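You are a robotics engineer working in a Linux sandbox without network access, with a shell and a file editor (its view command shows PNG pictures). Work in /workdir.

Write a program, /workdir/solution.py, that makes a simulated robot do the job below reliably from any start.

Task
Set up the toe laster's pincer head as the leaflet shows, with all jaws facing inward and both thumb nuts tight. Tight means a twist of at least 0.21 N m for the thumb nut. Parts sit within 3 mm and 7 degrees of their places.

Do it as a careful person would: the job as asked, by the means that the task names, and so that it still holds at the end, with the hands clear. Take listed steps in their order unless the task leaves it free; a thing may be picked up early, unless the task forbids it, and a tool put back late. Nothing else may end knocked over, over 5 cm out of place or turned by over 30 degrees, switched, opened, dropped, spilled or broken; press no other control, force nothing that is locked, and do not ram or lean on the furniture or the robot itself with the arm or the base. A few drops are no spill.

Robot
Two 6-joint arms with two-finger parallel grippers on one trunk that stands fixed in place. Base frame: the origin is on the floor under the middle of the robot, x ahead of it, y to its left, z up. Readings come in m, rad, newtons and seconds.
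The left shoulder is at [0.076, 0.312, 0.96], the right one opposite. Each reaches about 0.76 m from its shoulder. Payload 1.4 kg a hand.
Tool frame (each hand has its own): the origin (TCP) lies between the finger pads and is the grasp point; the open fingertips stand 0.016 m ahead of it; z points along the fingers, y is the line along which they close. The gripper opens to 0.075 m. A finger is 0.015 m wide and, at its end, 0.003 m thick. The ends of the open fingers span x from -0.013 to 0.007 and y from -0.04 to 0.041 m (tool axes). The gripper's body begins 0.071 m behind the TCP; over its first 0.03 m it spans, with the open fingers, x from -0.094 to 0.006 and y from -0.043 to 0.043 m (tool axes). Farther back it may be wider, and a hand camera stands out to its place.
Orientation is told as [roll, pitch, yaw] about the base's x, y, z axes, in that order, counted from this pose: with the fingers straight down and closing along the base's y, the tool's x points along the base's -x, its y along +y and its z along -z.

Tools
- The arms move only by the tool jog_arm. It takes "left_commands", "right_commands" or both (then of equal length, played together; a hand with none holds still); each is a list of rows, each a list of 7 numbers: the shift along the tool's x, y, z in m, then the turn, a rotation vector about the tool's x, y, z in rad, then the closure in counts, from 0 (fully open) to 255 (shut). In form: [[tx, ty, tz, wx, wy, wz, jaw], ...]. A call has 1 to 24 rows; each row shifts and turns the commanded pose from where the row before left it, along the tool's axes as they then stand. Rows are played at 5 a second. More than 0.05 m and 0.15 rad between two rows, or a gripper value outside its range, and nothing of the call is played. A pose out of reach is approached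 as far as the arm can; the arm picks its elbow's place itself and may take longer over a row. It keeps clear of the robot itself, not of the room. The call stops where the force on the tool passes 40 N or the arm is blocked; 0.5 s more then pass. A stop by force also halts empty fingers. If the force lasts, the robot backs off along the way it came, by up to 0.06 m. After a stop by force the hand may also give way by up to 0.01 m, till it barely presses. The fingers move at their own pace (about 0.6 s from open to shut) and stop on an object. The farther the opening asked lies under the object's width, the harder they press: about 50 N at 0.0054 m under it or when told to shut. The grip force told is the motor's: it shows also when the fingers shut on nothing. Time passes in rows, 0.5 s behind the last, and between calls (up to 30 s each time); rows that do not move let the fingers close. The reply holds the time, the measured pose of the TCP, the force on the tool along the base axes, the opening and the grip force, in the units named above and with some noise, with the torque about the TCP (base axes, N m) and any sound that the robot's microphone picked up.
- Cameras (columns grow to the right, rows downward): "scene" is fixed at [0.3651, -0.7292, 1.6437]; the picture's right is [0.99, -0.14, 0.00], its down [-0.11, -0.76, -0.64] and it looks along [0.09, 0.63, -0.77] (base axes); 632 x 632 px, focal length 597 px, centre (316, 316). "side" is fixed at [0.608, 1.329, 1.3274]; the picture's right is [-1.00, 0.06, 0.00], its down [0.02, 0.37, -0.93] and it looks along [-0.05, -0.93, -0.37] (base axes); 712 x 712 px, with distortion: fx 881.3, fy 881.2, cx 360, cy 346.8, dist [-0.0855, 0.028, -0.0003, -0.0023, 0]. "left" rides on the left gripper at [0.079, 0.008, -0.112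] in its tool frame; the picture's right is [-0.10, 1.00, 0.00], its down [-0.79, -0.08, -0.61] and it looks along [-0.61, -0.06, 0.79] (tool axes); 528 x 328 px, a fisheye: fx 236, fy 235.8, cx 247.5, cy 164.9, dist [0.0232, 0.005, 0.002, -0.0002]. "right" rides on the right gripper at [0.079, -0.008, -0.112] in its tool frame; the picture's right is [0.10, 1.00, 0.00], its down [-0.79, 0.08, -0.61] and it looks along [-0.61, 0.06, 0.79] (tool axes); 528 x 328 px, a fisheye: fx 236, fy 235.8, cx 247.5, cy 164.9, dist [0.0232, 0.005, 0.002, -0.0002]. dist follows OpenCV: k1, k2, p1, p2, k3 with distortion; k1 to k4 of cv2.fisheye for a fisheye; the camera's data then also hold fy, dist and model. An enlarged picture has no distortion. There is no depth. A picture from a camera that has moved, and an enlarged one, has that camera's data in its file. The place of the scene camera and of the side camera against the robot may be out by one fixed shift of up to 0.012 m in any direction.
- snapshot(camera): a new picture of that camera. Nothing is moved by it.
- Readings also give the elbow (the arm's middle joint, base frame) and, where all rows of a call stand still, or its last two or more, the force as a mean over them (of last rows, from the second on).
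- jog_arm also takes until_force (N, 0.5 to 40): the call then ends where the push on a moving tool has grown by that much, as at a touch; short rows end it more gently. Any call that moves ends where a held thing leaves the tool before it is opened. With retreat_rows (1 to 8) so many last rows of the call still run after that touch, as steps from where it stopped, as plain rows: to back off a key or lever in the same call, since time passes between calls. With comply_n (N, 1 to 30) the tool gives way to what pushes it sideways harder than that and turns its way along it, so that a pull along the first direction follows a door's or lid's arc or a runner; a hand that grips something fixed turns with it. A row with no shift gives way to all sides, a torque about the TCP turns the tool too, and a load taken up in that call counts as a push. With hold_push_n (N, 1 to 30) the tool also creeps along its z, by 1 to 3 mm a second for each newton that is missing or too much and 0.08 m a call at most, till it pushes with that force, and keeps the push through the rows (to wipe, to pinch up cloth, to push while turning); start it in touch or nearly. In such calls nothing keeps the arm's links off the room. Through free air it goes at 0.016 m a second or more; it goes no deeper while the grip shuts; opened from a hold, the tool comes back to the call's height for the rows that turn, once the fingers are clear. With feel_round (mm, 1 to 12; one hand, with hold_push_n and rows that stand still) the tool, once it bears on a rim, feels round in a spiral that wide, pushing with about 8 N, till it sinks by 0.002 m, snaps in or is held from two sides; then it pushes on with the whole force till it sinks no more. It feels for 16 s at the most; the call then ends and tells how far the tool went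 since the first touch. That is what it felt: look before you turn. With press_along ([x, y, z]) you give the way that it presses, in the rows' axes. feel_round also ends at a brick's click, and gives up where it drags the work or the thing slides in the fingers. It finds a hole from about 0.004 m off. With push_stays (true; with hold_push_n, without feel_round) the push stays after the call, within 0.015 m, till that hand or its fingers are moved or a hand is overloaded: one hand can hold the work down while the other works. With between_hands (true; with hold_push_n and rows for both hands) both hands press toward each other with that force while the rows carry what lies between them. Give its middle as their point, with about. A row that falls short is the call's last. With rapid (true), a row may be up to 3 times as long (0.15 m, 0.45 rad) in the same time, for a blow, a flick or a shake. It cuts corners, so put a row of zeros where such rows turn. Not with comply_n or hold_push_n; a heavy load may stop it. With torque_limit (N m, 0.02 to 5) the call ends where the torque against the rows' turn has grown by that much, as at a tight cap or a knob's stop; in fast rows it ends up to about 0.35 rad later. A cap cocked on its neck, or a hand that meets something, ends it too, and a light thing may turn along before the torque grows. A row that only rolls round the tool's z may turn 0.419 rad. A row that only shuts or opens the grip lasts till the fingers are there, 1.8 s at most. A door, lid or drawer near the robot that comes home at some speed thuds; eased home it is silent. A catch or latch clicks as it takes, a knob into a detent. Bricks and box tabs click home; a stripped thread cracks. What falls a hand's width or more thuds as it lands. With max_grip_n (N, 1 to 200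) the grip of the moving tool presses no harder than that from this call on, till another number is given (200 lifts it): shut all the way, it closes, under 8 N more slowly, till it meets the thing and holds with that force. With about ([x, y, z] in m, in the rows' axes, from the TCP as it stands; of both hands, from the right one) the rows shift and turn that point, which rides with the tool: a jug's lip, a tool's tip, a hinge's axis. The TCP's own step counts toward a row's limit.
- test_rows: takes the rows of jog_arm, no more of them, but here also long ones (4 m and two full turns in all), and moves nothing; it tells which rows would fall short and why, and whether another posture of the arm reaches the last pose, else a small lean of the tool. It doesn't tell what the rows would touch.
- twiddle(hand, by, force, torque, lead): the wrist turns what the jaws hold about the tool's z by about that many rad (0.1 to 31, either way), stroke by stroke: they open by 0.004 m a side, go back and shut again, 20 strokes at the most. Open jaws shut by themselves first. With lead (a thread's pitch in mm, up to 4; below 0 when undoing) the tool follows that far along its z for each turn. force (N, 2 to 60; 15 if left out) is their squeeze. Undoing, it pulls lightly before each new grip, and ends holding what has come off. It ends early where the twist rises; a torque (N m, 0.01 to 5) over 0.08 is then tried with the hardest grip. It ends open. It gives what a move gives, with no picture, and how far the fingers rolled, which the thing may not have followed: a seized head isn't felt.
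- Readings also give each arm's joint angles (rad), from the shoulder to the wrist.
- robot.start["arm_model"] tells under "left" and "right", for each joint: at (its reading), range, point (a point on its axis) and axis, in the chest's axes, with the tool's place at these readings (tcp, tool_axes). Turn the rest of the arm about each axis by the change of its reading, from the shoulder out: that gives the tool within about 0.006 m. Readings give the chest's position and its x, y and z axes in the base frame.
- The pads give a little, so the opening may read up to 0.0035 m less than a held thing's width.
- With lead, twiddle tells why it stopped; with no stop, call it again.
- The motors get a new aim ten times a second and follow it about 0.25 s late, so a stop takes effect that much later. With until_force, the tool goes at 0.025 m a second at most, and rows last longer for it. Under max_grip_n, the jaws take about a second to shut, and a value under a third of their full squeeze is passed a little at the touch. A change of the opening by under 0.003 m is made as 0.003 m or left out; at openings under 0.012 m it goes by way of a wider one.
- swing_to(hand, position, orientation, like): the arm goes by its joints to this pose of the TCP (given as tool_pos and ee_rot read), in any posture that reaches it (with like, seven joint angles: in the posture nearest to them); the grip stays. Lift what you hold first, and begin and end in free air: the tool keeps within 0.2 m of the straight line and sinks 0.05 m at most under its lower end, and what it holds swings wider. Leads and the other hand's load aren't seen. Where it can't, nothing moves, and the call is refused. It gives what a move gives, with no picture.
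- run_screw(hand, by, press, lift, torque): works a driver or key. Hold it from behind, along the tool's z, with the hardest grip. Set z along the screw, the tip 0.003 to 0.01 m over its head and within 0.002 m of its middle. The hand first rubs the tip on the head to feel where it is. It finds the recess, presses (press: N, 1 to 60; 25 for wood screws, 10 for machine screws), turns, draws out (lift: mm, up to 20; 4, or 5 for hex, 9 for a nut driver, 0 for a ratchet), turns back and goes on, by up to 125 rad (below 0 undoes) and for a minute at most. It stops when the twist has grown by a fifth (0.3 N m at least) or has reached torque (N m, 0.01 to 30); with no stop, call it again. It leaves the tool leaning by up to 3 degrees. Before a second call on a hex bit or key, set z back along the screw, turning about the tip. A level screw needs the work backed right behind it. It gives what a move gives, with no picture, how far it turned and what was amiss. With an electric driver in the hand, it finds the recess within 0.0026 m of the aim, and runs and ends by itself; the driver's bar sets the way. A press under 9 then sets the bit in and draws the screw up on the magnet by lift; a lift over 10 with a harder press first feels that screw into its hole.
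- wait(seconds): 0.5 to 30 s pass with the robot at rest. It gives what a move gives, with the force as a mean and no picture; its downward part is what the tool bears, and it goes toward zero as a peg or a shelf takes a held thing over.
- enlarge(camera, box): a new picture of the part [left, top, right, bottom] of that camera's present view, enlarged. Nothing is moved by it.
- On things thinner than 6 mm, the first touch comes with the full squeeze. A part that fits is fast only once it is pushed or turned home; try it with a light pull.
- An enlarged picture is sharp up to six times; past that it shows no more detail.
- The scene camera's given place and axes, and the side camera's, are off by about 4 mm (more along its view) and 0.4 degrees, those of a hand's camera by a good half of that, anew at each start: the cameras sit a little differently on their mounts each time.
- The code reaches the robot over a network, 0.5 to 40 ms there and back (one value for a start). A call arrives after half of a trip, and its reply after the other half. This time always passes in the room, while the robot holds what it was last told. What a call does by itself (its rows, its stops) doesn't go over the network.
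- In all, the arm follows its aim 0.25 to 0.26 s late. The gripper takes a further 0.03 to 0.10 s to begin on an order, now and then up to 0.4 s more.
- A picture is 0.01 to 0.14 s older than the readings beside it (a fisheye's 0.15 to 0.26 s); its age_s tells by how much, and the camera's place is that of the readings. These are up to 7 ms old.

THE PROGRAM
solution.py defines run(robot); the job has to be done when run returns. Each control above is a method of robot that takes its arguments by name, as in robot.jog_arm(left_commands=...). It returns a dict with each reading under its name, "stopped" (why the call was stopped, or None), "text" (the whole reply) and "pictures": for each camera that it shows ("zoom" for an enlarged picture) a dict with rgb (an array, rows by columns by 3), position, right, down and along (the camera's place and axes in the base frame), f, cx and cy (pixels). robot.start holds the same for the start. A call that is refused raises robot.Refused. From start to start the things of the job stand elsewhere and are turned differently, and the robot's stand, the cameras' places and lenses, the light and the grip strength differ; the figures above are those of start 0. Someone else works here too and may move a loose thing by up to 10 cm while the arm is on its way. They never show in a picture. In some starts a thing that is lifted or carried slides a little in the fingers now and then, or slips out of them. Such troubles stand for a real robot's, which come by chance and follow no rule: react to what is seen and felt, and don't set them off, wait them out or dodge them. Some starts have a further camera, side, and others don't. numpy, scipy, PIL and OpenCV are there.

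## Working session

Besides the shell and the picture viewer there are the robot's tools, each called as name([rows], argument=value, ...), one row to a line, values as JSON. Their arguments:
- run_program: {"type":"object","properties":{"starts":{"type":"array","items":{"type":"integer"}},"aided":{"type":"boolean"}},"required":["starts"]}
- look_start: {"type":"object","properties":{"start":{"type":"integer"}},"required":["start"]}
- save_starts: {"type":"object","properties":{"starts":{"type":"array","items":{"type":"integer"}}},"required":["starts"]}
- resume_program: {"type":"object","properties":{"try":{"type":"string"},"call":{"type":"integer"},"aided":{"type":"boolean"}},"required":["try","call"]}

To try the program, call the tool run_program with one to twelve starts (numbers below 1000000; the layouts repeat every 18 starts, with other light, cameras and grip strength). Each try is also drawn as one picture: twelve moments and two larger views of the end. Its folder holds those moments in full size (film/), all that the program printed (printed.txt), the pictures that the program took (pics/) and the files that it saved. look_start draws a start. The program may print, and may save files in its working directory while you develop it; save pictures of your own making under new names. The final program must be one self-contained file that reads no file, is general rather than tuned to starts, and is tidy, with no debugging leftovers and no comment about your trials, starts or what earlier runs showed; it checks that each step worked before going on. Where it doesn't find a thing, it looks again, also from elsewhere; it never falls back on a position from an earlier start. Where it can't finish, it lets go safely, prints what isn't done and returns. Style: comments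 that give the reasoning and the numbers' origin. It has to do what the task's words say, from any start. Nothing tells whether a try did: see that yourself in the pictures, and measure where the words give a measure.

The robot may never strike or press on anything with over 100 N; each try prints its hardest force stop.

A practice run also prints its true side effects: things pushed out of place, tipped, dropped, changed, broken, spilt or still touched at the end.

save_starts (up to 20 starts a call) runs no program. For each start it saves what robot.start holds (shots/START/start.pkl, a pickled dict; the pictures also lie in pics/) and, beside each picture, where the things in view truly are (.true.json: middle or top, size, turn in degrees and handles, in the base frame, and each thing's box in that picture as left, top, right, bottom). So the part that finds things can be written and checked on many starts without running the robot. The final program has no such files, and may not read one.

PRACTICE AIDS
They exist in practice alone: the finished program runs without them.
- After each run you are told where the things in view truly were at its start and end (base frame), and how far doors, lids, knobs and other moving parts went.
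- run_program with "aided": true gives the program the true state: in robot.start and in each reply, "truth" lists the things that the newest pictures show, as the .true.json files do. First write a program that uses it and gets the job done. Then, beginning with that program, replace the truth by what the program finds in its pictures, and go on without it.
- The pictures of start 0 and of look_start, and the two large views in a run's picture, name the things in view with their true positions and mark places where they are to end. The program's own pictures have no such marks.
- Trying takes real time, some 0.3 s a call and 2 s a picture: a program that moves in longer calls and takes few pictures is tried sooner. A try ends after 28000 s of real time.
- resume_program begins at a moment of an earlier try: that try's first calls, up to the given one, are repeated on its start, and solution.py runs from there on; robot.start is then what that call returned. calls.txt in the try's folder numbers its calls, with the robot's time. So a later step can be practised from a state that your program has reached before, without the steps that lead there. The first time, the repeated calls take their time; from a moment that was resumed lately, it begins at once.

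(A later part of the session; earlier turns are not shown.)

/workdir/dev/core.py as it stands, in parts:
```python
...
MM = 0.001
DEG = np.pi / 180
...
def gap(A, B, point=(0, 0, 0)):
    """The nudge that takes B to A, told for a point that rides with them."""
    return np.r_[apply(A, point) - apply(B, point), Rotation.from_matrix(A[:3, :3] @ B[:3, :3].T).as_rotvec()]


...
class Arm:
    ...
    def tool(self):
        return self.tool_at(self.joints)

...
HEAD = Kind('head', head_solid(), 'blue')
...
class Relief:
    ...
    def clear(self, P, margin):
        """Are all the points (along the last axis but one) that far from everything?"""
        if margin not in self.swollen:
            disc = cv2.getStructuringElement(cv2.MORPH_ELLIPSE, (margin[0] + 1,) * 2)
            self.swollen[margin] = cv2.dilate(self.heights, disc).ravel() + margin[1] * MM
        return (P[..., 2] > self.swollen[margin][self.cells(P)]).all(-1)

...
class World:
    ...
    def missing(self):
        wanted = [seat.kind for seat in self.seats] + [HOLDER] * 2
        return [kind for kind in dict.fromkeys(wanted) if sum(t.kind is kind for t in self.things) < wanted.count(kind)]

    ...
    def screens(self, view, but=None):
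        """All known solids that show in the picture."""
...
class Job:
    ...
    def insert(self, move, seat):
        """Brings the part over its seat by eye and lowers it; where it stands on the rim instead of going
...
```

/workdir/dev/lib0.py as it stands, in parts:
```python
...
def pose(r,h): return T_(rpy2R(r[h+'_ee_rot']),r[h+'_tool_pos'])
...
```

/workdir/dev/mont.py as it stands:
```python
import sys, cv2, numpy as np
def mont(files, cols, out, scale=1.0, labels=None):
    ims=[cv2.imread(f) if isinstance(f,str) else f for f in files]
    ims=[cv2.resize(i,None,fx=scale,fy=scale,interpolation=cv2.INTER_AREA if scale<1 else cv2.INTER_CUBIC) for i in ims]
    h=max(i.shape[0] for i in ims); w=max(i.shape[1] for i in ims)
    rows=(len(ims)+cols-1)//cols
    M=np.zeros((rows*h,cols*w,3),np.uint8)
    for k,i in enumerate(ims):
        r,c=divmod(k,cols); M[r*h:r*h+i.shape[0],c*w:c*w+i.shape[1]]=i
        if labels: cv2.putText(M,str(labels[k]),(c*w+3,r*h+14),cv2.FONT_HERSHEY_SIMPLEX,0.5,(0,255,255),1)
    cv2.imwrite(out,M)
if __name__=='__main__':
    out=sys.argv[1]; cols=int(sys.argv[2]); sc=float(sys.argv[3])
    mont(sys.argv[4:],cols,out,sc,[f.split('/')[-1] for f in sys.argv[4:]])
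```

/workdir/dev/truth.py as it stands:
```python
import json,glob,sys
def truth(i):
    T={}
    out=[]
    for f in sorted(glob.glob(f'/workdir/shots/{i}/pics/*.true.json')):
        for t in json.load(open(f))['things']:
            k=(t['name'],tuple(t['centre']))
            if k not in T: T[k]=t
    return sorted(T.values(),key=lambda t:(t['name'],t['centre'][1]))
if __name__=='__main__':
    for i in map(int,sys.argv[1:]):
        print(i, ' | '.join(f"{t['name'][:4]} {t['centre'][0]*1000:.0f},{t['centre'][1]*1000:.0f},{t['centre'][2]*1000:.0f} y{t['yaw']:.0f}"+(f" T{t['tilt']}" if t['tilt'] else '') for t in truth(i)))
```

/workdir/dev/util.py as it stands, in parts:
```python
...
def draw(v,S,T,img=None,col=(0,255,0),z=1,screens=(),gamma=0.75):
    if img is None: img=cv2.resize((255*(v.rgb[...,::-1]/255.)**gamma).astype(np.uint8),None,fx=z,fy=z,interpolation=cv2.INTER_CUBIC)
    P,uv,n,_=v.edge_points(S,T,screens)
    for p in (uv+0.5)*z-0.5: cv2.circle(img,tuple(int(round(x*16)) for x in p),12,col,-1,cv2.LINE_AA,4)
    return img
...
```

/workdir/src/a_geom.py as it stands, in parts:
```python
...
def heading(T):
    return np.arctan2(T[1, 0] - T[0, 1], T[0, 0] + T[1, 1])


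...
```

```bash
            if all(free(arm, some, relief, Relief.TRAVEL).all() for some in (across[::8], across)):
                return np.vstack([up, across, down[::-1]])
    return None
E
cat > src/h_job.py <<'E'


# ================================================================ the job

class Setback(Exception):
    """A step did not work out; the job looks at how things stand and plans anew."""


GRIP_FORCE = 50         # N, to carry a part
UNKNOWN = BENCH + 0.085  # no loose part is taller: the height to keep to while some are not found
TIGHT = 0.33            # N m over the idle reading: the 0.21 asked for, and four times the readings' noise
PITCH = 1.25 * MM       # the studs are M8


class Job:
    def __init__(self, robot):
        self.robot, self.world = robot, World(robot)
        self.arms = self.world.arms
        self.rng = np.random.default_rng(0)
        self.gauge = None
        self.homes = {arm: self.home_for(arm) for arm in self.arms}

    # ---- getting about

    def home_for(self, arm):
        """The posture to wait in: swung outward, to where it hides least of the bench from the scene camera."""
        bench = np.mgrid[0.2:0.75:0.03, -0.6:0.6:0.03, BENCH:1].reshape(3, -1).T
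        eye = self.world.cameras[0].pose[:3, 3]
        return min((tucked(swing) for swing in (-1.15, -1.5, -1.85, -2.2, -0.8)),
                   key=lambda joints: hidden(bench, eye, arm.body(joints)).sum() // 8)

    def relief(self, but=None, wary=False):
        return Relief(self.world.solids(but), UNKNOWN if wary else BENCH)

    def travel(self, arm, joints, relief):
        arm.take_bearings()
        path = None if joints is None else route(arm, joints, relief)
        if path is None:
            raise Setback(f'no way for the {arm.side} arm')
        if not arm.follow(path, 0.04):
            raise Setback(f'{arm.side} arm stopped: {arm.reply["stopped"]}')

    def rise(self, arm, relief):
        """Up to where the fingers have room to open all the way."""
        arm.take_bearings()
        ways = ways_out(arm, arm.joints, relief, OPEN)
        if ways and len(ways[0][1]) > 1 and not arm.follow(ways[0][1], 0.03):
            raise Setback(f'{arm.side} arm stopped: {arm.reply["stopped"]}')

    def park(self, but=None, wary=False):
        for arm in self.arms:
            if arm is not but and abs(arm.joints - self.homes[arm]).max() > 0.15:
                self.travel(arm, self.homes[arm], self.relief(wary=wary))

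    def viewpoints(self, arm, target, near, far, relief):
        """Postures, clear of everything, in which the hand camera has the target in its middle."""
        n = 800
        R = (Rotation.from_rotvec(self.rng.normal(0, 0.45, (n, 3)) * [1, 1, 0])
             * Rotation.from_rotvec(np.outer(self.rng.uniform(-np.pi, np.pi, n), EZ))).as_matrix() @ DOWN
        T = np.tile(np.eye(4), (n, 1, 1))
        T[:, :3, :3] = R
        # Aimed a little above the picture's middle, where the fingers are not in the way.
        ahead = apply(arm.mount, np.outer(self.rng.uniform(near, far, n), unit(np.array([0, -0.25, 1]))))
        T[:, :3, 3] = target - (R @ ahead[..., None])[..., 0]
        joints = arm.joints_for(T)
        joints = joints[(arm.slack(joints) > 0.15) & (R[:, 2, 2] < -0.4)]
        return joints[free(arm, joints, relief, (30, 30))]

    def go_and_look(self, target, radius, near, far):
        """A hand camera's picture of that place, steeply from above; each call finds another viewpoint."""
        relief, plain = self.relief(wary=True), self.relief()
        for arm in sorted(self.arms, key=lambda arm: norm(target - shoulder(arm.side))):
            joints = self.viewpoints(arm, target, near, far, relief)
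            eyes = (arm.tool_at(joints) @ arm.mount)[:, :3, 3]
            costs = 2 * plain.hides(target, eyes) - unit(eyes - target)[:, 2] + self.rng.uniform(0, 0.3, len(eyes))
            if len(joints):
                self.park(but=arm, wary=True)
                self.travel(arm, joints[costs.argmin()], relief)
                return arm.look(target, radius)
        return None

    # ---- taking stock

    def cameras_in_turn(self):
        """For the head and the leaflet, which are large: the fixed cameras, first as things are and then
        with the arms out of their way, and at last the hand cameras, turned to the bench's middle."""
        yield from self.world.cameras
        self.park(wary=True)
        yield from self.world.cameras
        for arm in self.arms:
            self.park(but=arm, wary=True)
            self.travel(arm, tucked(0.5), self.relief(wary=True))
            yield arm

    def find_fixtures(self):
        world, best = self.world, Fit(np.eye(4))
        for camera in self.cameras_in_turn():
            best = max(best, world.find_head(camera), key=lambda fit: fit.match)
            if best.match > 0.65:
                break
        if best.match < 0.4:
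            raise Setback('the pincer head is nowhere to be seen')
        world.head = Thing(HEAD, frame(rot_z(heading(best.pose)), (*best.pose[:2, 3], BENCH)))
        # Till it is seen, the leaflet is taken to stand as near as it could: against the head's back.
        world.leaflet = Thing(LEAFLET, world.head.pose @ level(140, 0, 0))
        world.things = [world.head, world.leaflet]
        for camera in self.cameras_in_turn():
            if world.sight_leaflet(camera):
                break

    def gauge_arm(self, arm):
        """Looks at the head from postures as unlike each other as can be; tells how many bore fruit."""
        world, relief = self.world, self.relief(wary=True)
        self.park(but=arm, wary=True)
        choice = self.viewpoints(arm, world.head.middle, 0.22, 0.4, relief)
        tour = [choice[norm(choice - choice.mean(0)).argmin()]] if len(choice) else []
        while 0 < len(tour) < 9:
            tour.append(choice[norm(choice[:, None] - np.array(tour)).min(1).argmax()])
        seen = 0
        while tour:
            joints = tour.pop(norm(np.array(tour) - arm.joints).argmin() if seen else 0)
            try:
                self.travel(arm, joints, relief)
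            except Setback:
                continue
            view = arm.look(world.head.middle, 0.19)
            # The readings may be 6 degrees out: some 50 mm at this distance.
            fit = view and world.sight_head(view, *((60, 8) if seen == 0 else (30, 4) if seen < 3 else (12, 1.5)))
            if fit and fit.match > 0.4:
                seen += 1
                self.gauge.add(arm, view, fit)
                world.head.pose = self.gauge.head
                view.pose = arm.tool @ arm.camera_on_tool()
                world.learn_bench_colour(view)
        return seen

    def survey(self):
        world = self.world
        self.find_fixtures()
        self.gauge = Gauge(self.arms, world.head.pose, HEAD.solid.middle)
        for arm in self.arms:
            seen = self.gauge_arm(arm)
            if seen < 6 and seen + self.gauge_arm(arm) < 4:
                raise Setback(f'the {arm.side} arm could not be gauged')
        self.park(wary=True)
        for camera in world.cameras:
            world.anchor(camera)
        any(world.sight_leaflet(camera) for camera in world.cameras)
        self.search()

    def search(self):
        """Looks for all that is missing: with the scene camera, then close up wherever that saw a likely
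        colour, and then over the whole bench, starting where a thing was last known."""
        world = self.world
        if world.missing():
            self.park(wary=True)
            world.scan(world.cameras[0].whole())
        head = world.head.pose[:3, 3]
        tour = [np.array([x, head[1] + y, BENCH]) for y in (0.2, 0.42, -0.2, -0.42, 0) for x in (0.3, 0.56)]
        tour.sort(key=lambda at: min([norm(at - place) for _, place in world.leads], default=0))
        tour = [(colour, at, (0.12, 0.17, 0.26)) for colour, at in world.leads[:6]] + [(None, at, (0.25, 0.26, 0.38)) for at in tour]
        for colour, at, framing in tour:
            if any(colour in (None, kind.colour) for kind in world.missing()):
                try:
                    view = self.go_and_look(at, *framing)
                except Setback:
                    continue
                if view:
                    world.scan(view)
        world.leads = []

    def recheck(self):
        """Forgets the loose things that are plainly no longer where they were."""
        world = self.world
        self.park(wary=True)
        for thing in [t for t in world.things if t.kind not in (HEAD, LEAFLET) and not t.seat]:
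            fit = world.sight(world.cameras[0], thing)
            if fit.score < SURE and world.in_plain_view(world.cameras[0], thing):
                world.forget(thing)

    # ---- choosing

    def ways(self, things, seat, by_a_stop=False):
        """The first move of the best way to bring one of the things to the seat, or None."""
        world, goal = self.world, self.world.head.pose @ seat.pose
        reliefs = {thing: self.relief(thing) for thing in things}
        moves = [] if by_a_stop else [plan(self.arms, thing, goal, reliefs[thing]) for thing in things]
        # A stop can't win against a direct move that costs less than the stop and two fair grips.
        if min([move.cost for move in moves if move], default=np.inf) > STOP_COST + 1.5:
            moves += [plan(self.arms, thing, goal, relief, stops_for(thing, relief, world.ground(), goal), by_a_stop)
                      for thing, relief in reliefs.items()]
        return min(filter(None, moves), key=lambda move: move.cost, default=None)

    def choose(self, seat):
        goal = self.world.head.pose @ seat.pose
        things = [t for t in self.world.things if t.kind is seat.kind and not t.seat]
        # A plate that lies the wrong way up for this side is the other side's.
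        things = [t for t in things if seat.kind is not PLATE or t.pose[2, 2] * goal[2, 2] > 0] or things
        if not things:
            raise Setback(f'no {seat.kind.name} is to be seen')
        move = self.ways(things, seat)
        if move is None:
            raise Setback(f'no grip takes the {seat.kind.name} to its place')
        return move

    # ---- picking

    def pick(self, move):
        arm, thing, world = move.arm, move.thing, self.world
        kind, relief = thing.kind, self.relief()
        thing.pose = move.start
        self.park(but=arm)
        self.rise(arm, relief)
        arm.open_to(move.width + TO_PICK)
        self.travel(arm, arm.solve(backed(thing.pose @ move.grip, APPROACH), 0), relief)
        fit = world.sight(arm, thing, all_turns=True)
        if fit.score < SURE:
            world.forget(thing)
            raise Setback(f'the {kind.name} is not where it was')
        moved, thing.pose = gap(fit.pose, thing.pose, kind.solid.middle), fit.pose
        if norm(moved[:3]) > 12 * MM or norm(moved[3:]) > 12 * DEG:
            raise Setback(f'the {kind.name} lies otherwise than was thought')
        tool = thing.pose @ move.grip
        if norm(moved[:3]) > 2 * MM or norm(moved[3:]) > 2 * DEG:
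            arm.line(backed(tool, APPROACH - 0.008), rest=0)
        there = arm.line(shifted(tool, 2 * MM * EZ))
        if there:
            arm.settle(tool, (0, 0, 0.01), within=1.2, care=(1, 1, 1), tries=4)
            there = norm(gap(tool, arm.tool)[:3]) < 5 * MM
        if there:
            arm.open_to(0, max_grip_n=GRIP_FORCE)
        # The pads give, so that the opening reads some 1.5 mm less than the part.
        if not there or abs(arm.width + 1.5 * MM - move.width) > 4 * MM:
            arm.take_bearings()
            arm.open_to(max(arm.width, move.width) + TO_PICK)
            arm.line(backed(arm.tool, APPROACH))
            raise Setback(f'the fingers missed the {kind.name}')
        # Shutting squares the part up between the pads.
        grip, pinch = inv(arm.tool) @ thing.pose, apply(move.grip, (0, 0, 0.008))
        square = Rotation.from_matrix(swing_onto(grip[:3, :3] @ move.grip[:3, 1], EY)).as_rotvec()
        arm.grip = nudged(grip, np.r_[0, -apply(grip, pinch)[1], 0, square], apply(grip, pinch))
        arm.load, arm.held_width = thing, move.width
        if not arm.line(shifted(arm.tool, LIFT * EZ)):
            raise Setback(f'the {kind.name} did not come up')

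    def sight_load(self, arm):
        """How the load sits in the fingers. Between the pads it can only slide and swing."""
        if not arm.still_holds():
            raise Setback(f'the {arm.load.kind.name} has slipped out')
        thing, tool, world = arm.load, arm.tool, self.world
        kind, T = thing.kind, tool @ arm.grip
        middle = apply(T, kind.solid.middle)
        view = arm.look(middle, kind.solid.radius + 0.015)
        if view is None:
            return
        prior = leeway([2.5, 0.7, 2.5], [1, 4, 1], tool[:3, :3], tool[:3, 3] - middle)
        screens = world.screens(view, thing)
        fit = world.judge(view, kind, refine([view], kind.solid, T, prior, screens, 3), screens)
        if fit.score < 0.55:
            slides = [nudged(arm.grip, np.array([x * MM, 0, z * MM, 0, swing * DEG, 0]), 0.008 * EZ)
                      for x in (-5, 0, 5) for z in (-5, 0, 5, 10) for swing in range(-36, 37, 6)]
            slid = world.spot(view, kind, list(tool @ np.array(slides)), 1.5, thing, prior)
            fit = slid if slid.score > 1.15 * fit.score else fit
        if fit.score > 0.15:
            arm.grip = inv(tool) @ fit.pose

    # ---- placing

    def let_go(self, arm, pose, spare):
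        thing, tool = arm.load, arm.tool
        arm.open_to(arm.held_width + spare)
        thing.pose, arm.load = pose, None
        arm.take_bearings()
        if not arm.line(backed(tool, APPROACH)):
            arm.line(shifted(tool, LIFT * EZ))

    def put_down(self, move):
        arm = move.arm
        self.travel(arm, arm.solve(shifted(move.end, LIFT * EZ) @ inv(arm.grip), 0), self.relief())
        self.sight_load(arm)
        tool = move.end @ inv(arm.grip)
        if not arm.line(shifted(tool, 4 * MM * EZ)):
            raise Setback(f'the {move.thing.kind.name} could not be put down')
        arm.settle(shifted(tool, 3 * MM * EZ), arm.grip[:3, 3], within=1.5, tries=3)
        arm.line(shifted(arm.tool, (tool[2, 3] - arm.tool[2, 3] - 1 * MM) * EZ))
        self.let_go(arm, shifted(move.end, (arm.tool @ arm.grip - move.end)[:3, 3] * [1, 1, 0]), TO_PICK)

    def head_nearby(self, arm):
        """The head's pose as this hand has it here, which takes out what the gauge left over."""
        view = arm.look(apply(arm.tool, (0.01, 0, 0.05)), 0.13)
        fit = self.world.sight_head(view, 1.5, 0.3)
        return fit.pose if fit.match > 0.3 else self.world.head.pose

    def insert(self, move, seat):
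        """Brings the part over its seat by eye and lowers it; where it stands on the rim instead of going
        in, lifts it and tries again, farther and farther round the place that it seemed to be."""
        arm, world = move.arm, self.world
        place, head = inv(world.head.pose) @ move.end, world.head.pose

        def tool_for(height, aside=np.zeros(6)):
            return nudged(shifted(head @ place, height * EZ), aside) @ inv(arm.grip)

        def miss():
            return gap(arm.tool @ arm.grip, head @ place)

        self.travel(arm, arm.solve(tool_for(seat.depth + 12 * MM), 0), self.relief())
        for trial in range(10):
            # A sunflower's pattern covers the ground evenly; the chamfers forgive about 1.5 mm.
            r = np.sqrt(max(trial - 1, 0))
            aside = r * np.array([np.cos(2.4 * trial) * MM, np.sin(2.4 * trial) * MM, 0, 0, 0, (-1) ** trial * 0.7 * DEG])
            for height, within in ((4 * MM, 1.2), (2 * MM, 0.7)):
                self.sight_load(arm)
                head = self.head_nearby(arm)
                goal = tool_for(seat.depth + height, aside)
                if not free(arm, arm.joints_for(goal)[None], Relief(world.solids(), BENCH), Relief.BARE)[0] and trial:
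                    raise Setback(f'the {seat.kind.name} has slid too far in the fingers')
                if norm(gap(goal, arm.tool)[:3]) > 5 * MM and not arm.line(goal):
                    raise Setback(f'the {seat.kind.name} did not get over its place')
                arm.settle(goal, arm.grip[:3, 3], within)
            arm.sink(tool_for(seat.entered - 3 * MM, aside), arm.grip[:3, 3])
            self.sight_load(arm)
            head = self.head_nearby(arm)
            if miss()[2] < seat.entered and norm(miss()[:2]) < 2.5 * MM and norm(miss()[3:]) < 8 * DEG:
                break
            arm.take_bearings()
            arm.line(shifted(arm.tool, (seat.depth + 6 * MM - miss()[2]) * EZ))
        else:
            raise Setback(f'the {seat.kind.name} does not go into its place')
        if seat.kind is NUT:
            self.start_thread(arm, head @ place)
        else:
            arm.line(shifted(arm.tool, -(miss()[2] + 0.5 * MM) * EZ), pace=0.008)
        self.let_go(arm, shifted(move.end, seat.stands * EZ), TO_LET_GO)
        self.inspect(move.thing, seat, arm)

    def inspect(self, thing, seat, arm=None):
        """Is the part in its seat? Where the first look leaves a doubt, looks again from elsewhere."""
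        world, kind, best = self.world, thing.kind, Fit(thing.pose)
        radius = max(kind.solid.radius + 0.02, 0.09)
        for look in range(3):
            view = arm.look(thing.middle, radius) if arm and not look else self.go_and_look(thing.middle, radius, 0.16, 0.26)
            if view is None:
                continue
            head = world.sight_head(view, 1.5, 0.3)
            if head.match > 0.3:
                view.pose = world.head.pose @ inv(head.pose) @ view.pose
            poses = [shifted(world.head.pose @ seat.pose @ level(0, 0, 0, turn), height * MM * EZ)
                     for turn in (0, 180)[:1 + (kind in PINCERS)] for height in (0, 4, 8, 13)]
            fit = world.spot(view, kind, poses, 2, thing, leeway(2, 2), keep=5)
            if fit.score > SURE and seat.holds(inv(world.head.pose) @ fit.pose):
                thing.pose, thing.seat, seat.thing = fit.pose, seat, thing
                return
            best = max(best, fit, key=lambda fit: fit.score)
        thing.pose, thing.seat, seat.thing = best.pose, None, None
        if best.score < FOUND:
            world.forget(thing)
        raise Setback(f'the {kind.name} does not sit in its place')

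    # ---- the thumb nuts

    def start_thread(self, arm, nut):
        """Up to half a turn in the grip that brought the nut, so that it is on the thread when let go."""
        path = arm.joints_for(np.array([nudged(arm.tool, np.array([0, 0, -MM, 0, 0, -a * DEG]), nut[:3, 3]) for a in range(0, 181, 10)]))
        path = path[:np.argmin(np.r_[arm.slack(path) > 0.1, False])]
        points = [arm_points(arm, arm.joints_for(backed(arm.tool_at(path), by)), arm.width + TO_LET_GO) for by in (-MM, APPROACH)]
        fine = np.isfinite(points[1]).all((1, 2)) & self.relief().clear(np.nan_to_num(np.concatenate(points, 1)), Relief.TIGHT)
        path = path[:np.argmin(np.r_[fine, False])]
        if len(path) > 1:
            arm.follow(path, 0.02, torque_limit=0.2)

    def tighten(self, seat):
        """Runs the nut down stroke by stroke in a light grip, which slips before the thread could strip."""
        world, thing, width = self.world, seat.thing, NUT.grips.widths[0]
        arm, stroke = plan_stroke(self.arms, world.head.pose @ seat.pose, self.relief(thing))
        if arm is None:
            raise Setback('no hand can turn the thumb nut')
        height = max((inv(world.head.pose @ seat.pose) @ thing.pose)[2, 3], 0)
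        self.park(but=arm)
        self.rise(arm, self.relief())
        arm.open_to(width + TO_PICK)
        self.travel(arm, arm.solve(backed(shifted(world.head.pose @ seat.pose, height * EZ) @ stroke[0], APPROACH), 0), self.relief())
        nut = self.head_nearby(arm) @ seat.pose
        sweep = (len(stroke) - 1) / len(NUT.alike)
        if not arm.line(shifted(nut, height * EZ) @ stroke[0]):
            raise Setback('the fingers did not get to the thumb nut')
        # A turn and a half more than the height calls for leaves room for strokes that fall short.
        for _ in range(int((height / PITCH + 1.5) / sweep) + 4):
            path = arm.joints_for(shifted(nut, height * EZ) @ stroke)
            self.grip_nut(arm, path[0], 30)
            ran_free = arm.follow(path, 0.03, torque_limit=0.15)
            height = max(height - PITCH * sweep * ran_free, 0)
            self.turn_back(arm, path)
            if (not ran_free or height == 0) and self.prove_tight(arm, nut @ stroke[0], nut[:3, 3], height):
                seat.tight = True
                break
        arm.line(backed(arm.tool, APPROACH))
        self.inspect(thing, seat, arm)
        if not seat.tight:
            raise Setback('the thumb nut has not come tight')

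    @staticmethod
    def grip_nut(arm, joints, force):
        arm.settle(arm.tool_at(joints), (0, 0, 0.008), within=1.2, tries=3)
        arm.open_to(0, max_grip_n=force)
        if abs(arm.width + 1.5 * MM - NUT.grips.widths[0]) > 4 * MM:
            arm.open_to(NUT.grips.widths[0] + TO_PICK)
            arm.line(backed(arm.tool, APPROACH))
            raise Setback('the thumb nut is not on its stud')

    @staticmethod
    def turn_back(arm, path):
        arm.open_to(NUT.grips.widths[0] + TO_PICK)
        arm.take_bearings()
        if not arm.follow(path[norm(path - arm.joints).argmin()::-1], 0.04):
            raise Setback(f'{arm.side} arm stopped: {arm.reply["stopped"]}')

    def prove_tight(self, arm, tool, axis, height):
        """Turns on by 2 degrees at a time, and reads the twist against that of the same turn with open
        fingers, which is the joints' friction. Lets go at once where it is enough."""
        path = arm.joints_for(np.array([nudged(tool, np.array([0, 0, height, 0, 0, -a * DEG]), axis) for a in range(0, 45, 2)]))

        def twist(k):
            arm.play([arm.aim + path[k] - path[k - 1]], rest=0)
            return arm.reply[arm.side + '_torque'][2]
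        idle = np.mean([twist(k) for k in range(1, 5)][1:])
        arm.open_to(0, max_grip_n=45)
        for k in range(5, len(path)):
            if twist(k) - idle > TIGHT:
                arm.open_to(NUT.grips.widths[0] + TO_PICK)
                return True
        self.turn_back(arm, path)
        return False

    # ---- the whole

    def advance(self, seat):
        """One move toward having the seat done."""
        if seat.thing:
            return self.tighten(seat)
        arm = next((arm for arm in self.arms if arm.load), None)
        if arm is None:
            move = self.choose(seat)
            arm = move.arm
            arm.trying = move.start @ move.grip
            self.pick(move)
        self.sight_load(arm)
        move = self.ways([arm.load], seat)
        if move is None:
            raise Setback(f'the {seat.kind.name} is held in a way that leads nowhere')
        arm.trying = move.end @ move.grip
        if move.last:
            self.insert(move, seat)
        else:
            self.put_down(move)

    def recover(self):
        world = self.world
        for arm in self.arms:
            if arm.trying is not None:
                arm.failures.append(arm.trying)
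            arm.trying = None
            if arm.load:
                arm.rest()
                arm.load.pose = arm.tool @ arm.grip
                if not arm.still_holds():
                    world.forget(arm.load)
                    arm.load = None
        if not any(arm.load for arm in self.arms):
            self.recheck()
            self.search()

    def fill(self, seat):
        for _ in range(14):
            try:
                self.advance(seat)
            except Setback as setback:
                print(f'Setback: {setback}.')
                try:
                    self.recover()
                except Setback as another:
                    print(f'Setback: {another}.')
            for arm in self.arms:
                arm.trying = None
            if seat.done:
                return
        raise Setback(f'the {seat.kind.name} could not be set in its place')

    def run(self):
        try:
            self.survey()
            for seat in self.world.seats:
                self.fill(seat)
        except Setback as setback:
            print(f'Giving up: {setback}.')
        self.park()
        undone = [seat.kind.name for seat in self.world.seats if not seat.done]
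        print('Not done: ' + ', '.join(undone) + '.' if undone else 'The head is set up and both thumb nuts are tight.')


def run(robot):
    Job(robot).run()
E
python3 - <<'E'
def sub(p,old,new):
    s=open(p).read();assert old in s,(p,old);open(p,'w').write(s.replace(old,new))
p='src/d_arm.py'
sub(p,'''        self.load = self.grip = None    # the thing in the hand, and its pose in the tool frame
''','''        self.load = self.grip = self.held_width = None      # the thing in the hand, its pose in the tool frame
        self.trying, self.failures = None, []               # tool poses: the one now tried, and those that failed
''')
s=open(p).read()
sub(p,s[s.index("    def hand(self):"):s.index("    # ---- moving")],'''    def whole(self):
        return self.look(apply(self.tool @ self.mount, 0.3 * EZ), 0.45)

    def hand(self, T):
        """The hand as (solid, pose) pairs."""
        return [(FINGERS[s], shifted(T, s * self.width / 2 * T[:3, 1])) for s in (1, -1)] + [(PALM, T)]

    def body(self, joints):
        frames, T = self.links(joints), self.tool_at(joints)
        return self.hand(T) + [(HAND_CAMERA, T), (WRIST, frames[4]), (FOREARM, frames[2]), (UPPER_ARM, frames[1])]

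    def still_holds(self):
        return self.width > 0.5 * self.held_width

''')
p='src/e_kit.py';s=open(p).read()
sub(p,s[s.index("class Seat:"):],'''class Seat:
    """A part's place in the head's frame. Heights over it, in mm: depth, where the part first touches;
    entered, under which it has surely gone in; stands, where it is left when let go."""

    def __init__(self, kind, pose, depth, entered, stands=0):
        self.kind, self.pose = kind, pose
        self.depth, self.entered, self.stands = depth * MM, entered * MM, stands * MM
        self.thing, self.tight = None, False

    @property
    def done(self):
        return self.thing is not None and (self.tight or self.kind is not NUT)

    def holds(self, pose):
        """Is that pose within the task's 3 mm and 7 degrees, less what the camera may err by? A nut may
        be anywhere along its stud until it is tight."""
        miss = min((gap(pose, self.pose @ turn, self.kind.solid.middle) for turn in self.kind.alike), key=lambda m: norm(m[3:]))
        if self.kind is NUT:
            miss[2], miss[5] = miss[2] if self.tight else max(miss[2] - self.stands, 0), 0
        return norm(miss[:3]) < 2.2 * MM and norm(miss[3:]) < 5.5 * DEG


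def leaflet_steps():
    pincers = [Seat(kind, level(x, y, 12, turn + 180), 18, 13)
               for kind, (x, y, turn) in zip([TOE] + [CORNER] * 2 + [SIDE] * 4, SOCKETS)]
    turned_over = frame(np.diag([1.0, -1, -1]), (0, 0, 10 * MM))
    # A plate meets its stud at 19 mm and its pin at 13; a nut goes 2 mm onto the stud before the thread bites.
    return (pincers + [Seat(PAD, level(-4, 0, 50), 13, 9), Seat(GUIDE, level(-95, 0, 40), 13, 9),
                       Seat(PLATE, level(-38, 112, 88), 19, 9), Seat(PLATE, level(-38, -112, 88) @ turned_over, 19, 9)]
            + [Seat(NUT, level(-38, y, 98), 9, 8, 7) for y in (112, -112)])


class Thing:
    def __init__(self, kind, pose):
        self.kind, self.pose, self.seat = kind, pose, None

    @property
    def middle(self):
        return apply(self.pose, self.kind.solid.middle)
''')
sub(p,'''

def pincer_kind(''','''
    def and_also(self, pose, width):
        more = copy.copy(self)
        more.poses, more.widths, more.dislikes = np.vstack([self.poses, [pose]]), np.r_[self.widths, width], np.r_[self.dislikes, 0]
        return more


def pincer_kind(''')
sub(p,"PAD = Kind(","PINCERS = TOE, CORNER, SIDE\nPAD = Kind(")
sub('src/a_geom.py',"import numpy as np\nimport cv2\n","import copy\n\nimport cv2\nimport numpy as np\n")
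p='src/g_world.py';s=open(p).read()
sub(p,"solids += arm.hand() if view.camera is arm else arm.body()","solids += arm.hand(arm.tool) if view.camera is arm else arm.body(arm.joints)")
sub(p,"        self.things, self.head = [], None\n        self.leads = []     # (colour, place) of the patches that no shape has fitted\n",
"        self.things, self.head, self.leaflet = [], None, None\n        self.leads = []     # (colour, place): where a missing thing was last, or a patch that no shape has fitted\n        self.trodden = []   # where things have stood: there is bench between them\n")
sub(p,'''    def solids(self, but=None):''','''    def forget(self, thing):
        self.things.remove(thing)
        self.leads.append((thing.kind.colour, np.r_[thing.middle[:2], BENCH]))

    def ground(self):
        """The outline of what is surely bench."""
        self.trodden = np.vstack([*self.trodden] + [apply(T, solid.corners)[:, :2] for solid, T in self.solids()])
        self.trodden = self.trodden[ConvexHull(self.trodden).vertices]
        return self.trodden

    def solids(self, but=None):''')
sub(p,s[s.index("    def sight_leaflet"):s.index("    # ---- loose things")],'''    def sight_leaflet(self, camera):
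        """It stands somewhere behind the head and faces the robot. Tells whether this camera sees it."""
        view, best = camera.whole(), Fit(np.eye(4))
        self.learn_bench_colour(view)
        if camera.bench_colour is None:
            return False
        screens = self.screens(view, self.leaflet)
        poses = [self.head.pose @ level(x, 0, 0, turn) for x in (200, 330) for turn in range(-24, 25, 4)]
        for T in search(view, LEAFLET.solid, poses, 200, self.paint(view, 'white'), screens):
            for reach in (25, 8):
                fit = refine([view], LEAFLET.solid, T, leeway([40, 40, 4], [0.5, 0.5, 5]), screens, reach)
                T = fit.pose
            best = max(best, self.judge(view, LEAFLET, fit, screens), key=lambda fit: fit.score)
        if best.score > FOUND:
            self.leaflet.pose = best.pose
        return best.score > FOUND

''')
sub(p,"        self.learn_bench_colour(camera.whole())\n","        self.learn_bench_colour(camera.whole())\n")
sub(p,'''    def patches(self, view, kinds):''','''    def sight(self, camera, thing, all_turns=False):
        """The thing as that camera has it, if it is about where it was known to be. all_turns: it may also
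        have been taken for turned otherwise, as a pincer's front for its back."""
        kind = thing.kind
        view = camera.look(thing.middle, kind.solid.radius + 0.02)
        if view is None:
            return Fit(thing.pose)

        def turned(turns):
            return [nudged(thing.pose, np.r_[0, 0, 0, 0, 0, a * DEG], thing.middle) for a in turns]
        prior = leeway([20, 20, 2.5], [1, 1, 20]) if abs(thing.pose[2, 2]) > 0.995 else leeway(4, 4)
        fit = self.spot(view, kind, turned((0, -7, 7)), 14, thing, prior)
        if len(kind.alike) > 2:
            fit.pose = fit.pose @ level(0, 0, 0, heading(inv(fit.pose) @ thing.pose) / DEG)
        elif all_turns:
            other = self.spot(view, kind, turned(range(20, 341, 10)), 14, thing, prior)
            fit = other if other.score > 1.1 * fit.score else fit
        return fit

    def in_plain_view(self, camera, thing):
        """Would most of the thing show to that fixed camera, if it were there?"""
        view = camera.look(thing.middle, thing.kind.solid.radius + 0.02)
        counts = [len(view.edge_points(thing.kind.solid, thing.pose, screens)[0]) for screens in (self.screens(view, thing), ())] if view else [0, 0]
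        return counts[0] > 0.7 * counts[1]

    def patches(self, view, kinds):''')
sub(p,'''    def scan(self, view):''','''    def identify_askew(self, view, kind, ray):
        """The same for a part that leans on something or has fallen on it: in all attitudes, some 20 degrees
        apart, each slid along the line of sight till it rests on what is there."""
        eye, relief = view.pose[:3, 3], Relief(self.solids())
        n = np.arange(100)
        up, around = 1 - (2 * n + 1) / 100, 2.4 * n
        ups = np.c_[np.sqrt(1 - up ** 2) * np.cos(around), np.sqrt(1 - up ** 2) * np.sin(around), up]
        ups = ups if len(kind.alike) < 3 else [(np.sin(a), 0, np.cos(a)) for a in np.arange(10, 180, 15) * DEG]
        poses = np.array(kind.turned([frame(swing_onto(u, EZ)) for u in ups], 20))
        line = eye + np.arange(0.05, 0.6, 0.002)[:, None] * ray
        poses[:, :3, 3] = line[np.argmax(relief.over(line) < 0.012)] - poses[:, :3, :3] @ kind.patch_middle
        for _ in range(2):
            gaps = np.percentile(relief.over(apply(poses, kind.solid.skin(7))), 4, axis=1)
            poses[:, :3, 3] -= gaps.clip(-0.02, 0.02)[:, None] * ray / ray[2]
        fit = self.spot(view, kind, list(poses), 3 + 200 * kind.solid.radius, prior=leeway(6, 10), keep=16)
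        return self.spot(view, kind, [fit.pose], 1, prior=leeway(6, 10))

    def scan(self, view):''')
s=open(p).read()
sub(p,s[s.index("            if colour == 'black':\n"):s.index("    def scan_holders")],'''            if colour == 'black':
                self.scan_holders(view.camera)
            tried = []
            # A black patch is most likely a pincer in a holder, as long as one of those is missing.
            while len(tried) < 4 and not (colour == 'black' and HOLDER in self.missing()):
                kinds = [kind for kind in self.missing() if kind.colour == colour]
                patches = [uv for uv in (kinds and self.patches(view, kinds)) if all(norm(uv - t) > 4 for t in tried)]
                if not patches:
                    break
                at, ray = view.on_level(patches[0], BENCH + 0.015), view.rays(patches[0])
                close = view.camera.look(at, 1.5 * max(kind.solid.radius for kind in kinds) + 0.01)
                fits = [Fit(np.eye(4))]
                for upright in (True, False) if close else ():
                    if max(fit.score for fit in fits) < 0.55:
                        fits += [self.identify(close, kind, ray, upright) for kind in kinds]
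                # Only a hand camera is near enough to tell how far off a thing is by its size.
                if close and view.camera in self.arms and not tried and max(fit.score for fit in fits) < 0.55:
                    fits += [self.identify_askew(close, kind, ray) for kind in kinds if kind.grips]
                fit = max(fits, key=lambda fit: fit.score)
                if fit.score > FOUND:
                    self.things.append(Thing(fit.kind, fit.pose))
                else:
                    tried.append(patches[0])
                    self.leads.append((colour, at))

''')
E
cd dev; python3 build.py; python3 -c "import core"
```

```text
(no output)
```

```bash
cd /workdir; cat > dev/harness.py <<'E'
from util import *
import traceback,builtins
LOG=None
def P(*a,**k): builtins.print(*a,file=LOG,flush=True)
def f(v,n=1): return '['+' '.join(('%.'+str(n)+'f')%x for x in v)+']'
def g6(x): return f(np.r_[x[:3]/MM,x[3:]/DEG])
def pos(T): return f(T[:3,3]/MM,0)+'y%.0f'%(heading(T)/DEG)+('' if T[2,2]>.998 else 'T%.0f'%np.degrees(np.arccos(T[2,2].clip(-1,1))))
class Counting:
    def __init__(s,r): s.r=r;s.n=0;s.start=r.start;s.Refused=r.Refused;s.t=0
    def __getattr__(s,name):
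        fn=getattr(s.r,name)
        def call(**k):
            s.n+=1;x=fn(**k);s.t=x.get('time',s.t)
            if x.get('stopped'): P('      STOP#%d'%s.n,name,x['stopped'][:150])
            if 'sound' in x.get('text','').lower() or 'hear' in x.get('text','').lower(): P('      SOUND#%d'%s.n,[l for l in x['text'].split('\n') if 'sound' in l.lower() or 'hear' in l.lower()])
            return x
        return call
class Tracer:
    """dev-only wrappers: log and draw what the job does"""
    def __init__(s,job):
        s.job=job;s.n=0;s.t0=time.time();w=job.world;r=job.robot;s.last=None
        def wrap(obj,name,after=None,before=None):
            o=getattr(obj,name)
            def fn(*a,**k):
                c=before(*a,**k) if before else None
                x=o(*a,**k)
                if after: after(x,c,*a,**k)
                return x
            setattr(obj,name,fn)
        s.wrap=wrap
        def judged(fit,c,view,kind,_,screens): fit.view,fit.screens=view,screens;s.fits.append(fit)
        s.fits=[];wrap(w,'judge',judged)
        def stamp(): return '#%d t%.0f r%.0f'%(r.n,r.t,time.time()-s.t0)
        def head(fit,c,view,shift,turn):
            if shift<5: s.last=(view,fit);P('    head m%.2f'%fit.match,fit.points,g6(gap(fit.pose,w.head.pose,HEAD.solid.middle)))
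        wrap(w,'sight_head',head)
        def nearby(x,c,a):
            view,fit=s.last;img=draw(view,HEAD.solid,x,screens=w.screens(view,w.head))
            if a.load: draw(view,a.load.kind.solid,a.tool@a.grip,img,(0,0,255),screens=w.screens(view,a.load))
            P('     ',s.save(img))
        wrap(job,'head_nearby',nearby)
        def sight(fit,c,cam,thing,*a,**k):
            if cam in job.arms or fit.score<.4: P('    sight',thing.kind.name,s.show(fit),g6(gap(fit.pose,thing.pose,thing.kind.solid.middle)))
        wrap(w,'sight',sight)
        def load(x,g,arm):
            fits=[q for q in s.fits if np.allclose(q.pose,arm.tool@arm.grip,atol=1e-6)] or s.fits[:1]
            P('    load',s.show(fits[0]) if fits else '',g6(gap(arm.grip,g)),'w%.1f'%(arm.width/MM))
        wrap(job,'sight_load',load,lambda arm:(s.fits.clear(),arm.grip)[1])
        def scanned(x,before,view):
            new=[t for t in w.things if t not in before];img=draw(view,HEAD.solid,w.head.pose)
            for t in w.things[1:]: draw(view,t.kind.solid,t.pose,img,(0,255,0) if t in new else (255,0,0),screens=w.screens(view,t))
            P('  scan',getattr(view.camera,'name',None) or view.camera.side,s.save(img),stamp(),'missing',[k.name for k in w.missing()])
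            for t in new:
                fits=[q for q in s.fits if q.pose is t.pose];P('    +',t.kind.name,pos(t.pose),s.show(fits[0]) if fits and (view.camera in job.arms or fits[0].score<.5) else '')
        wrap(w,'scan',scanned,lambda view:(s.fits.clear(),list(w.things))[1])
        def ways(m,c,things,seat,*a,**k):
            if m is None: return P('  NO WAY',seat.kind.name,stamp())
            tl=lambda T:np.degrees(np.arccos(-(T@m.grip)[2,2]))
            P('  way',seat.kind.name,m.arm.side,'held' if m.arm.load else pos(m.start),'cost %.1f tilt %.0f>%.0f'%(m.cost,tl(m.start),tl(m.end)),'w%.0f'%(m.width/MM),'seat' if m.last else 'stop '+pos(m.end),stamp())
        wrap(job,'ways',ways)
        o_ins=job.inspect
        def inspect(thing,seat,*a,**k):
            s.fits.clear()
            try: o_ins(thing,seat,*a,**k)
            finally:
                b=max(s.fits,key=lambda q:q.score,default=None)
                if b: P('   inspect',thing.kind.name,s.show(b),g6(gap(b.pose,w.head.pose@seat.pose,thing.kind.solid.middle)),stamp())
        job.inspect=inspect
        wrap(job,'gauge_arm',lambda x,c,arm:P('gauged',arm.side,x,pos(w.head.pose),stamp()))
        wrap(job,'find_fixtures',lambda x,c:P('fixtures',pos(w.head.pose),pos(w.leaflet.pose),[h[0] for h in job.homes.values()],stamp()))
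        wrap(job,'fill',None,lambda seat:P('FILL',seat.kind.name,stamp()))
        wrap(job,'prove_tight',lambda x,c,arm,*a:P('   prove',x,stamp()))
        for arm in job.arms: s.trace_arm(arm)
    def trace_arm(s,arm):
        for name in ('line','settle','sink'):
            def after(r,c,goal,*a,name=name,**k):
                pt=arm.grip[:3,3] if arm.load else (0,0,0)
                P('     ',name,'%.1f'%(r*1000) if name=='sink' else int(bool(r)),g6(gap(goal,arm.tool,pt)),'F',f(arm.reply[arm.side+'_force'],0))
            s.wrap(arm,name,after)
        def played(r,c,aims,rest=1,**k):
            if sys._getframe(2).f_code.co_name=='twist' or 'torque_limit' in k: P('       tz %.2f'%arm.reply[arm.side+'_torque'][2],len(aims),'w%.1f'%(arm.width/MM))
        s.wrap(arm,'play',played)
    def save(s,img):
        s.n+=1;cv2.imwrite('v%03d.jpg'%s.n,img);return 'v%03d'%s.n
    def show(s,fit):
        if not hasattr(fit,'view'): return 'nofit'
        return s.save(draw(fit.view,fit.kind.solid,fit.pose,screens=fit.screens))+' s%.2f m%.2f f%.2f n%d'%(fit.score,fit.match,fit.fill,fit.points)
def traced(robot):
    global LOG
    LOG=open('o.txt','w');core.print=P
    job=Job(Counting(robot));Tracer(job);return job
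def main(robot,prepare=None):
    job=traced(robot)
    try:
        if prepare: prepare(job)
        job.run()
    except Exception: P(traceback.format_exc())
    P('END #%d t%.0f'%(job.robot.n,job.robot.t))
E
cat > solution.py <<'E'
import os
os.environ['OMP_NUM_THREADS']=os.environ['OPENBLAS_NUM_THREADS']='1'
import sys
sys.path.insert(0,'/workdir/dev')
from harness import *
def run(robot):
    main(robot)
E
cp solution.py dev/probe_full.py; cd dev; python3 -c "import harness"; df -h /workdir | tail -1; du -sh /workdir/runs
```

```text
/dev/vda        252G  3.1G   79G   4% /
1.4G	/workdir/runs
```

run_program(starts=[5,3], aided=true)

```text
start 5: the program ran to its end; ended at 1143 s after 769 calls; force stops 0; side effects: pincer nut2 is still touched; picture: runs/026_start5/film.png
truly, at the start (base frame, m): toe pincer middle [0.309, -0.224, 0.777], turned -58.0 degrees; corner pincer middle [0.465, 0.298, 0.777], turned 146.0 degrees; corner pincer middle [0.36, -0.437, 0.777], turned 40.0 degrees; side pincer middle [0.221, 0.323, 0.783], turned -85.0 degrees; side pincer middle [0.27, -0.263, 0.783], turned -89.0 degrees; side pincer middle [0.23, 0.232, 0.783], turned -85.0 degrees; side pincer middle [0.234, 0.186, 0.783], turned -85.0 degrees; insole pad middle [0.428, 0.17, 0.75], turned 79.0 degrees; last guide middle [0.232, -0.483, 0.759], turned 79.0 degrees; wiper plate middle [0.365, 0.365, 0.745], turned 173.0 degrees; wiper plate middle [0.506, -0.315, 0.745], turned 96.0 degrees; thumb nut middle [0.443, 0.232, 0.748], turned -90.0 degrees; thumb nut middle [0.201, -0.33, 0.748], turned 71.0 degrees; pincer holder middle [0.232, 0.255, 0.75], turned -85.0 degrees; pincer holder middle [0.276, -0.318, 0.75], turned -89.0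 degrees; leaflet middle [0.66, 0.028, 0.873], turned -93.0 degrees
truly, at the end (base frame, m): toe pincer middle [0.448, -0.05, 0.789], turned -90.0 degrees; corner pincer middle [0.432, -0.085, 0.789], turned -138.0 degrees; corner pincer middle [0.432, -0.015, 0.789], turned -43.0 degrees; side pincer middle [0.355, -0.104, 0.789], turned 169.0 degrees; side pincer middle [0.395, 0.003, 0.789], turned -14.0 degrees; side pincer middle [0.355, 0.004, 0.789], turned 11.0 degrees; side pincer middle [0.395, -0.103, 0.789], turned -168.0 degrees; insole pad middle [0.385, -0.05, 0.8], turned -90.0 degrees; last guide middle [0.29, -0.05, 0.799], turned -90.0 degrees; wiper plate middle [0.415, 0.021, 0.833], turned -90.0 degrees; wiper plate middle [0.415, -0.12, 0.833], turned 90.0 degrees; thumb nut middle [0.347, 0.062, 0.846], turned -102.0 degrees; thumb nut middle [0.139, -0.531, 0.996], turned -27.0 degrees; pincer holder middle [0.275, -0.319, 0.75], turned -88.0 degrees; pincer holder middle [0.232, 0.255, 0.75], turned -85.0 degrees

start 3: the program ran to its end; ended at 423 s after 445 calls; force stops 0; side effects: none; picture: runs/026_start3/film.png
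truly, at the start (base frame, m): toe pincer middle [0.317, -0.395, 0.777], turned 139.0 degrees; corner pincer middle [0.289, 0.331, 0.777], turned -159.0 degrees; corner pincer middle [0.45, -0.272, 0.777], turned 61.0 degrees; side pincer middle [0.258, 0.139, 0.783], turned -113.0 degrees; side pincer middle [0.204, -0.329, 0.783], turned -76.0 degrees; side pincer middle [0.222, 0.054, 0.783], turned -113.0 degrees; side pincer middle [0.204, 0.012, 0.783], turned -113.0 degrees; insole pad middle [0.383, 0.091, 0.75], turned -168.0 degrees; last guide middle [0.322, -0.452, 0.759], turned -179.0 degrees; wiper plate middle [0.476, 0.255, 0.745], turned 84.0 degrees; wiper plate middle [0.512, -0.444, 0.745], turned 98.0 degrees; thumb nut middle [0.554, 0.08, 0.748], turned 169.0 degrees; thumb nut middle [0.507, -0.334, 0.748], turned 67.0 degrees; pincer holder middle [0.235, 0.073, 0.75], turned -113.0 degrees; pincer holder middle [0.221, -0.381, 0.75], turned -76.0 degrees; leaflet middle [0.705, -0.133, 0.873], turned -89.0 degrees
truly, at the end (base frame, m): toe pincer middle [0.449, -0.1, 0.789], turned -91.0 degrees; corner pincer middle [0.432, -0.066, 0.789], turned -43.0 degrees; corner pincer middle [0.449, -0.216, 0.761], turned 90.0 degrees; side pincer middle [0.258, 0.139, 0.783], turned -113.0 degrees; side pincer middle [0.204, -0.329, 0.783], turned -76.0 degrees; side pincer middle [0.222, 0.054, 0.783], turned -113.0 degrees; side pincer middle [0.204, 0.012, 0.783], turned -113.0 degrees; insole pad middle [0.383, 0.091, 0.75], turned -168.0 degrees; last guide middle [0.322, -0.452, 0.759], turned -179.0 degrees; wiper plate middle [0.476, 0.255, 0.745], turned 84.0 degrees; wiper plate middle [0.512, -0.444, 0.745], turned 98.0 degrees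; thumb nut middle [0.554, 0.08, 0.748], turned 169.0 degrees; thumb nut middle [0.507, -0.334, 0.748], turned 67.0 degrees; pincer holder middle [0.221, -0.381, 0.75], turned -76.0 degrees
```

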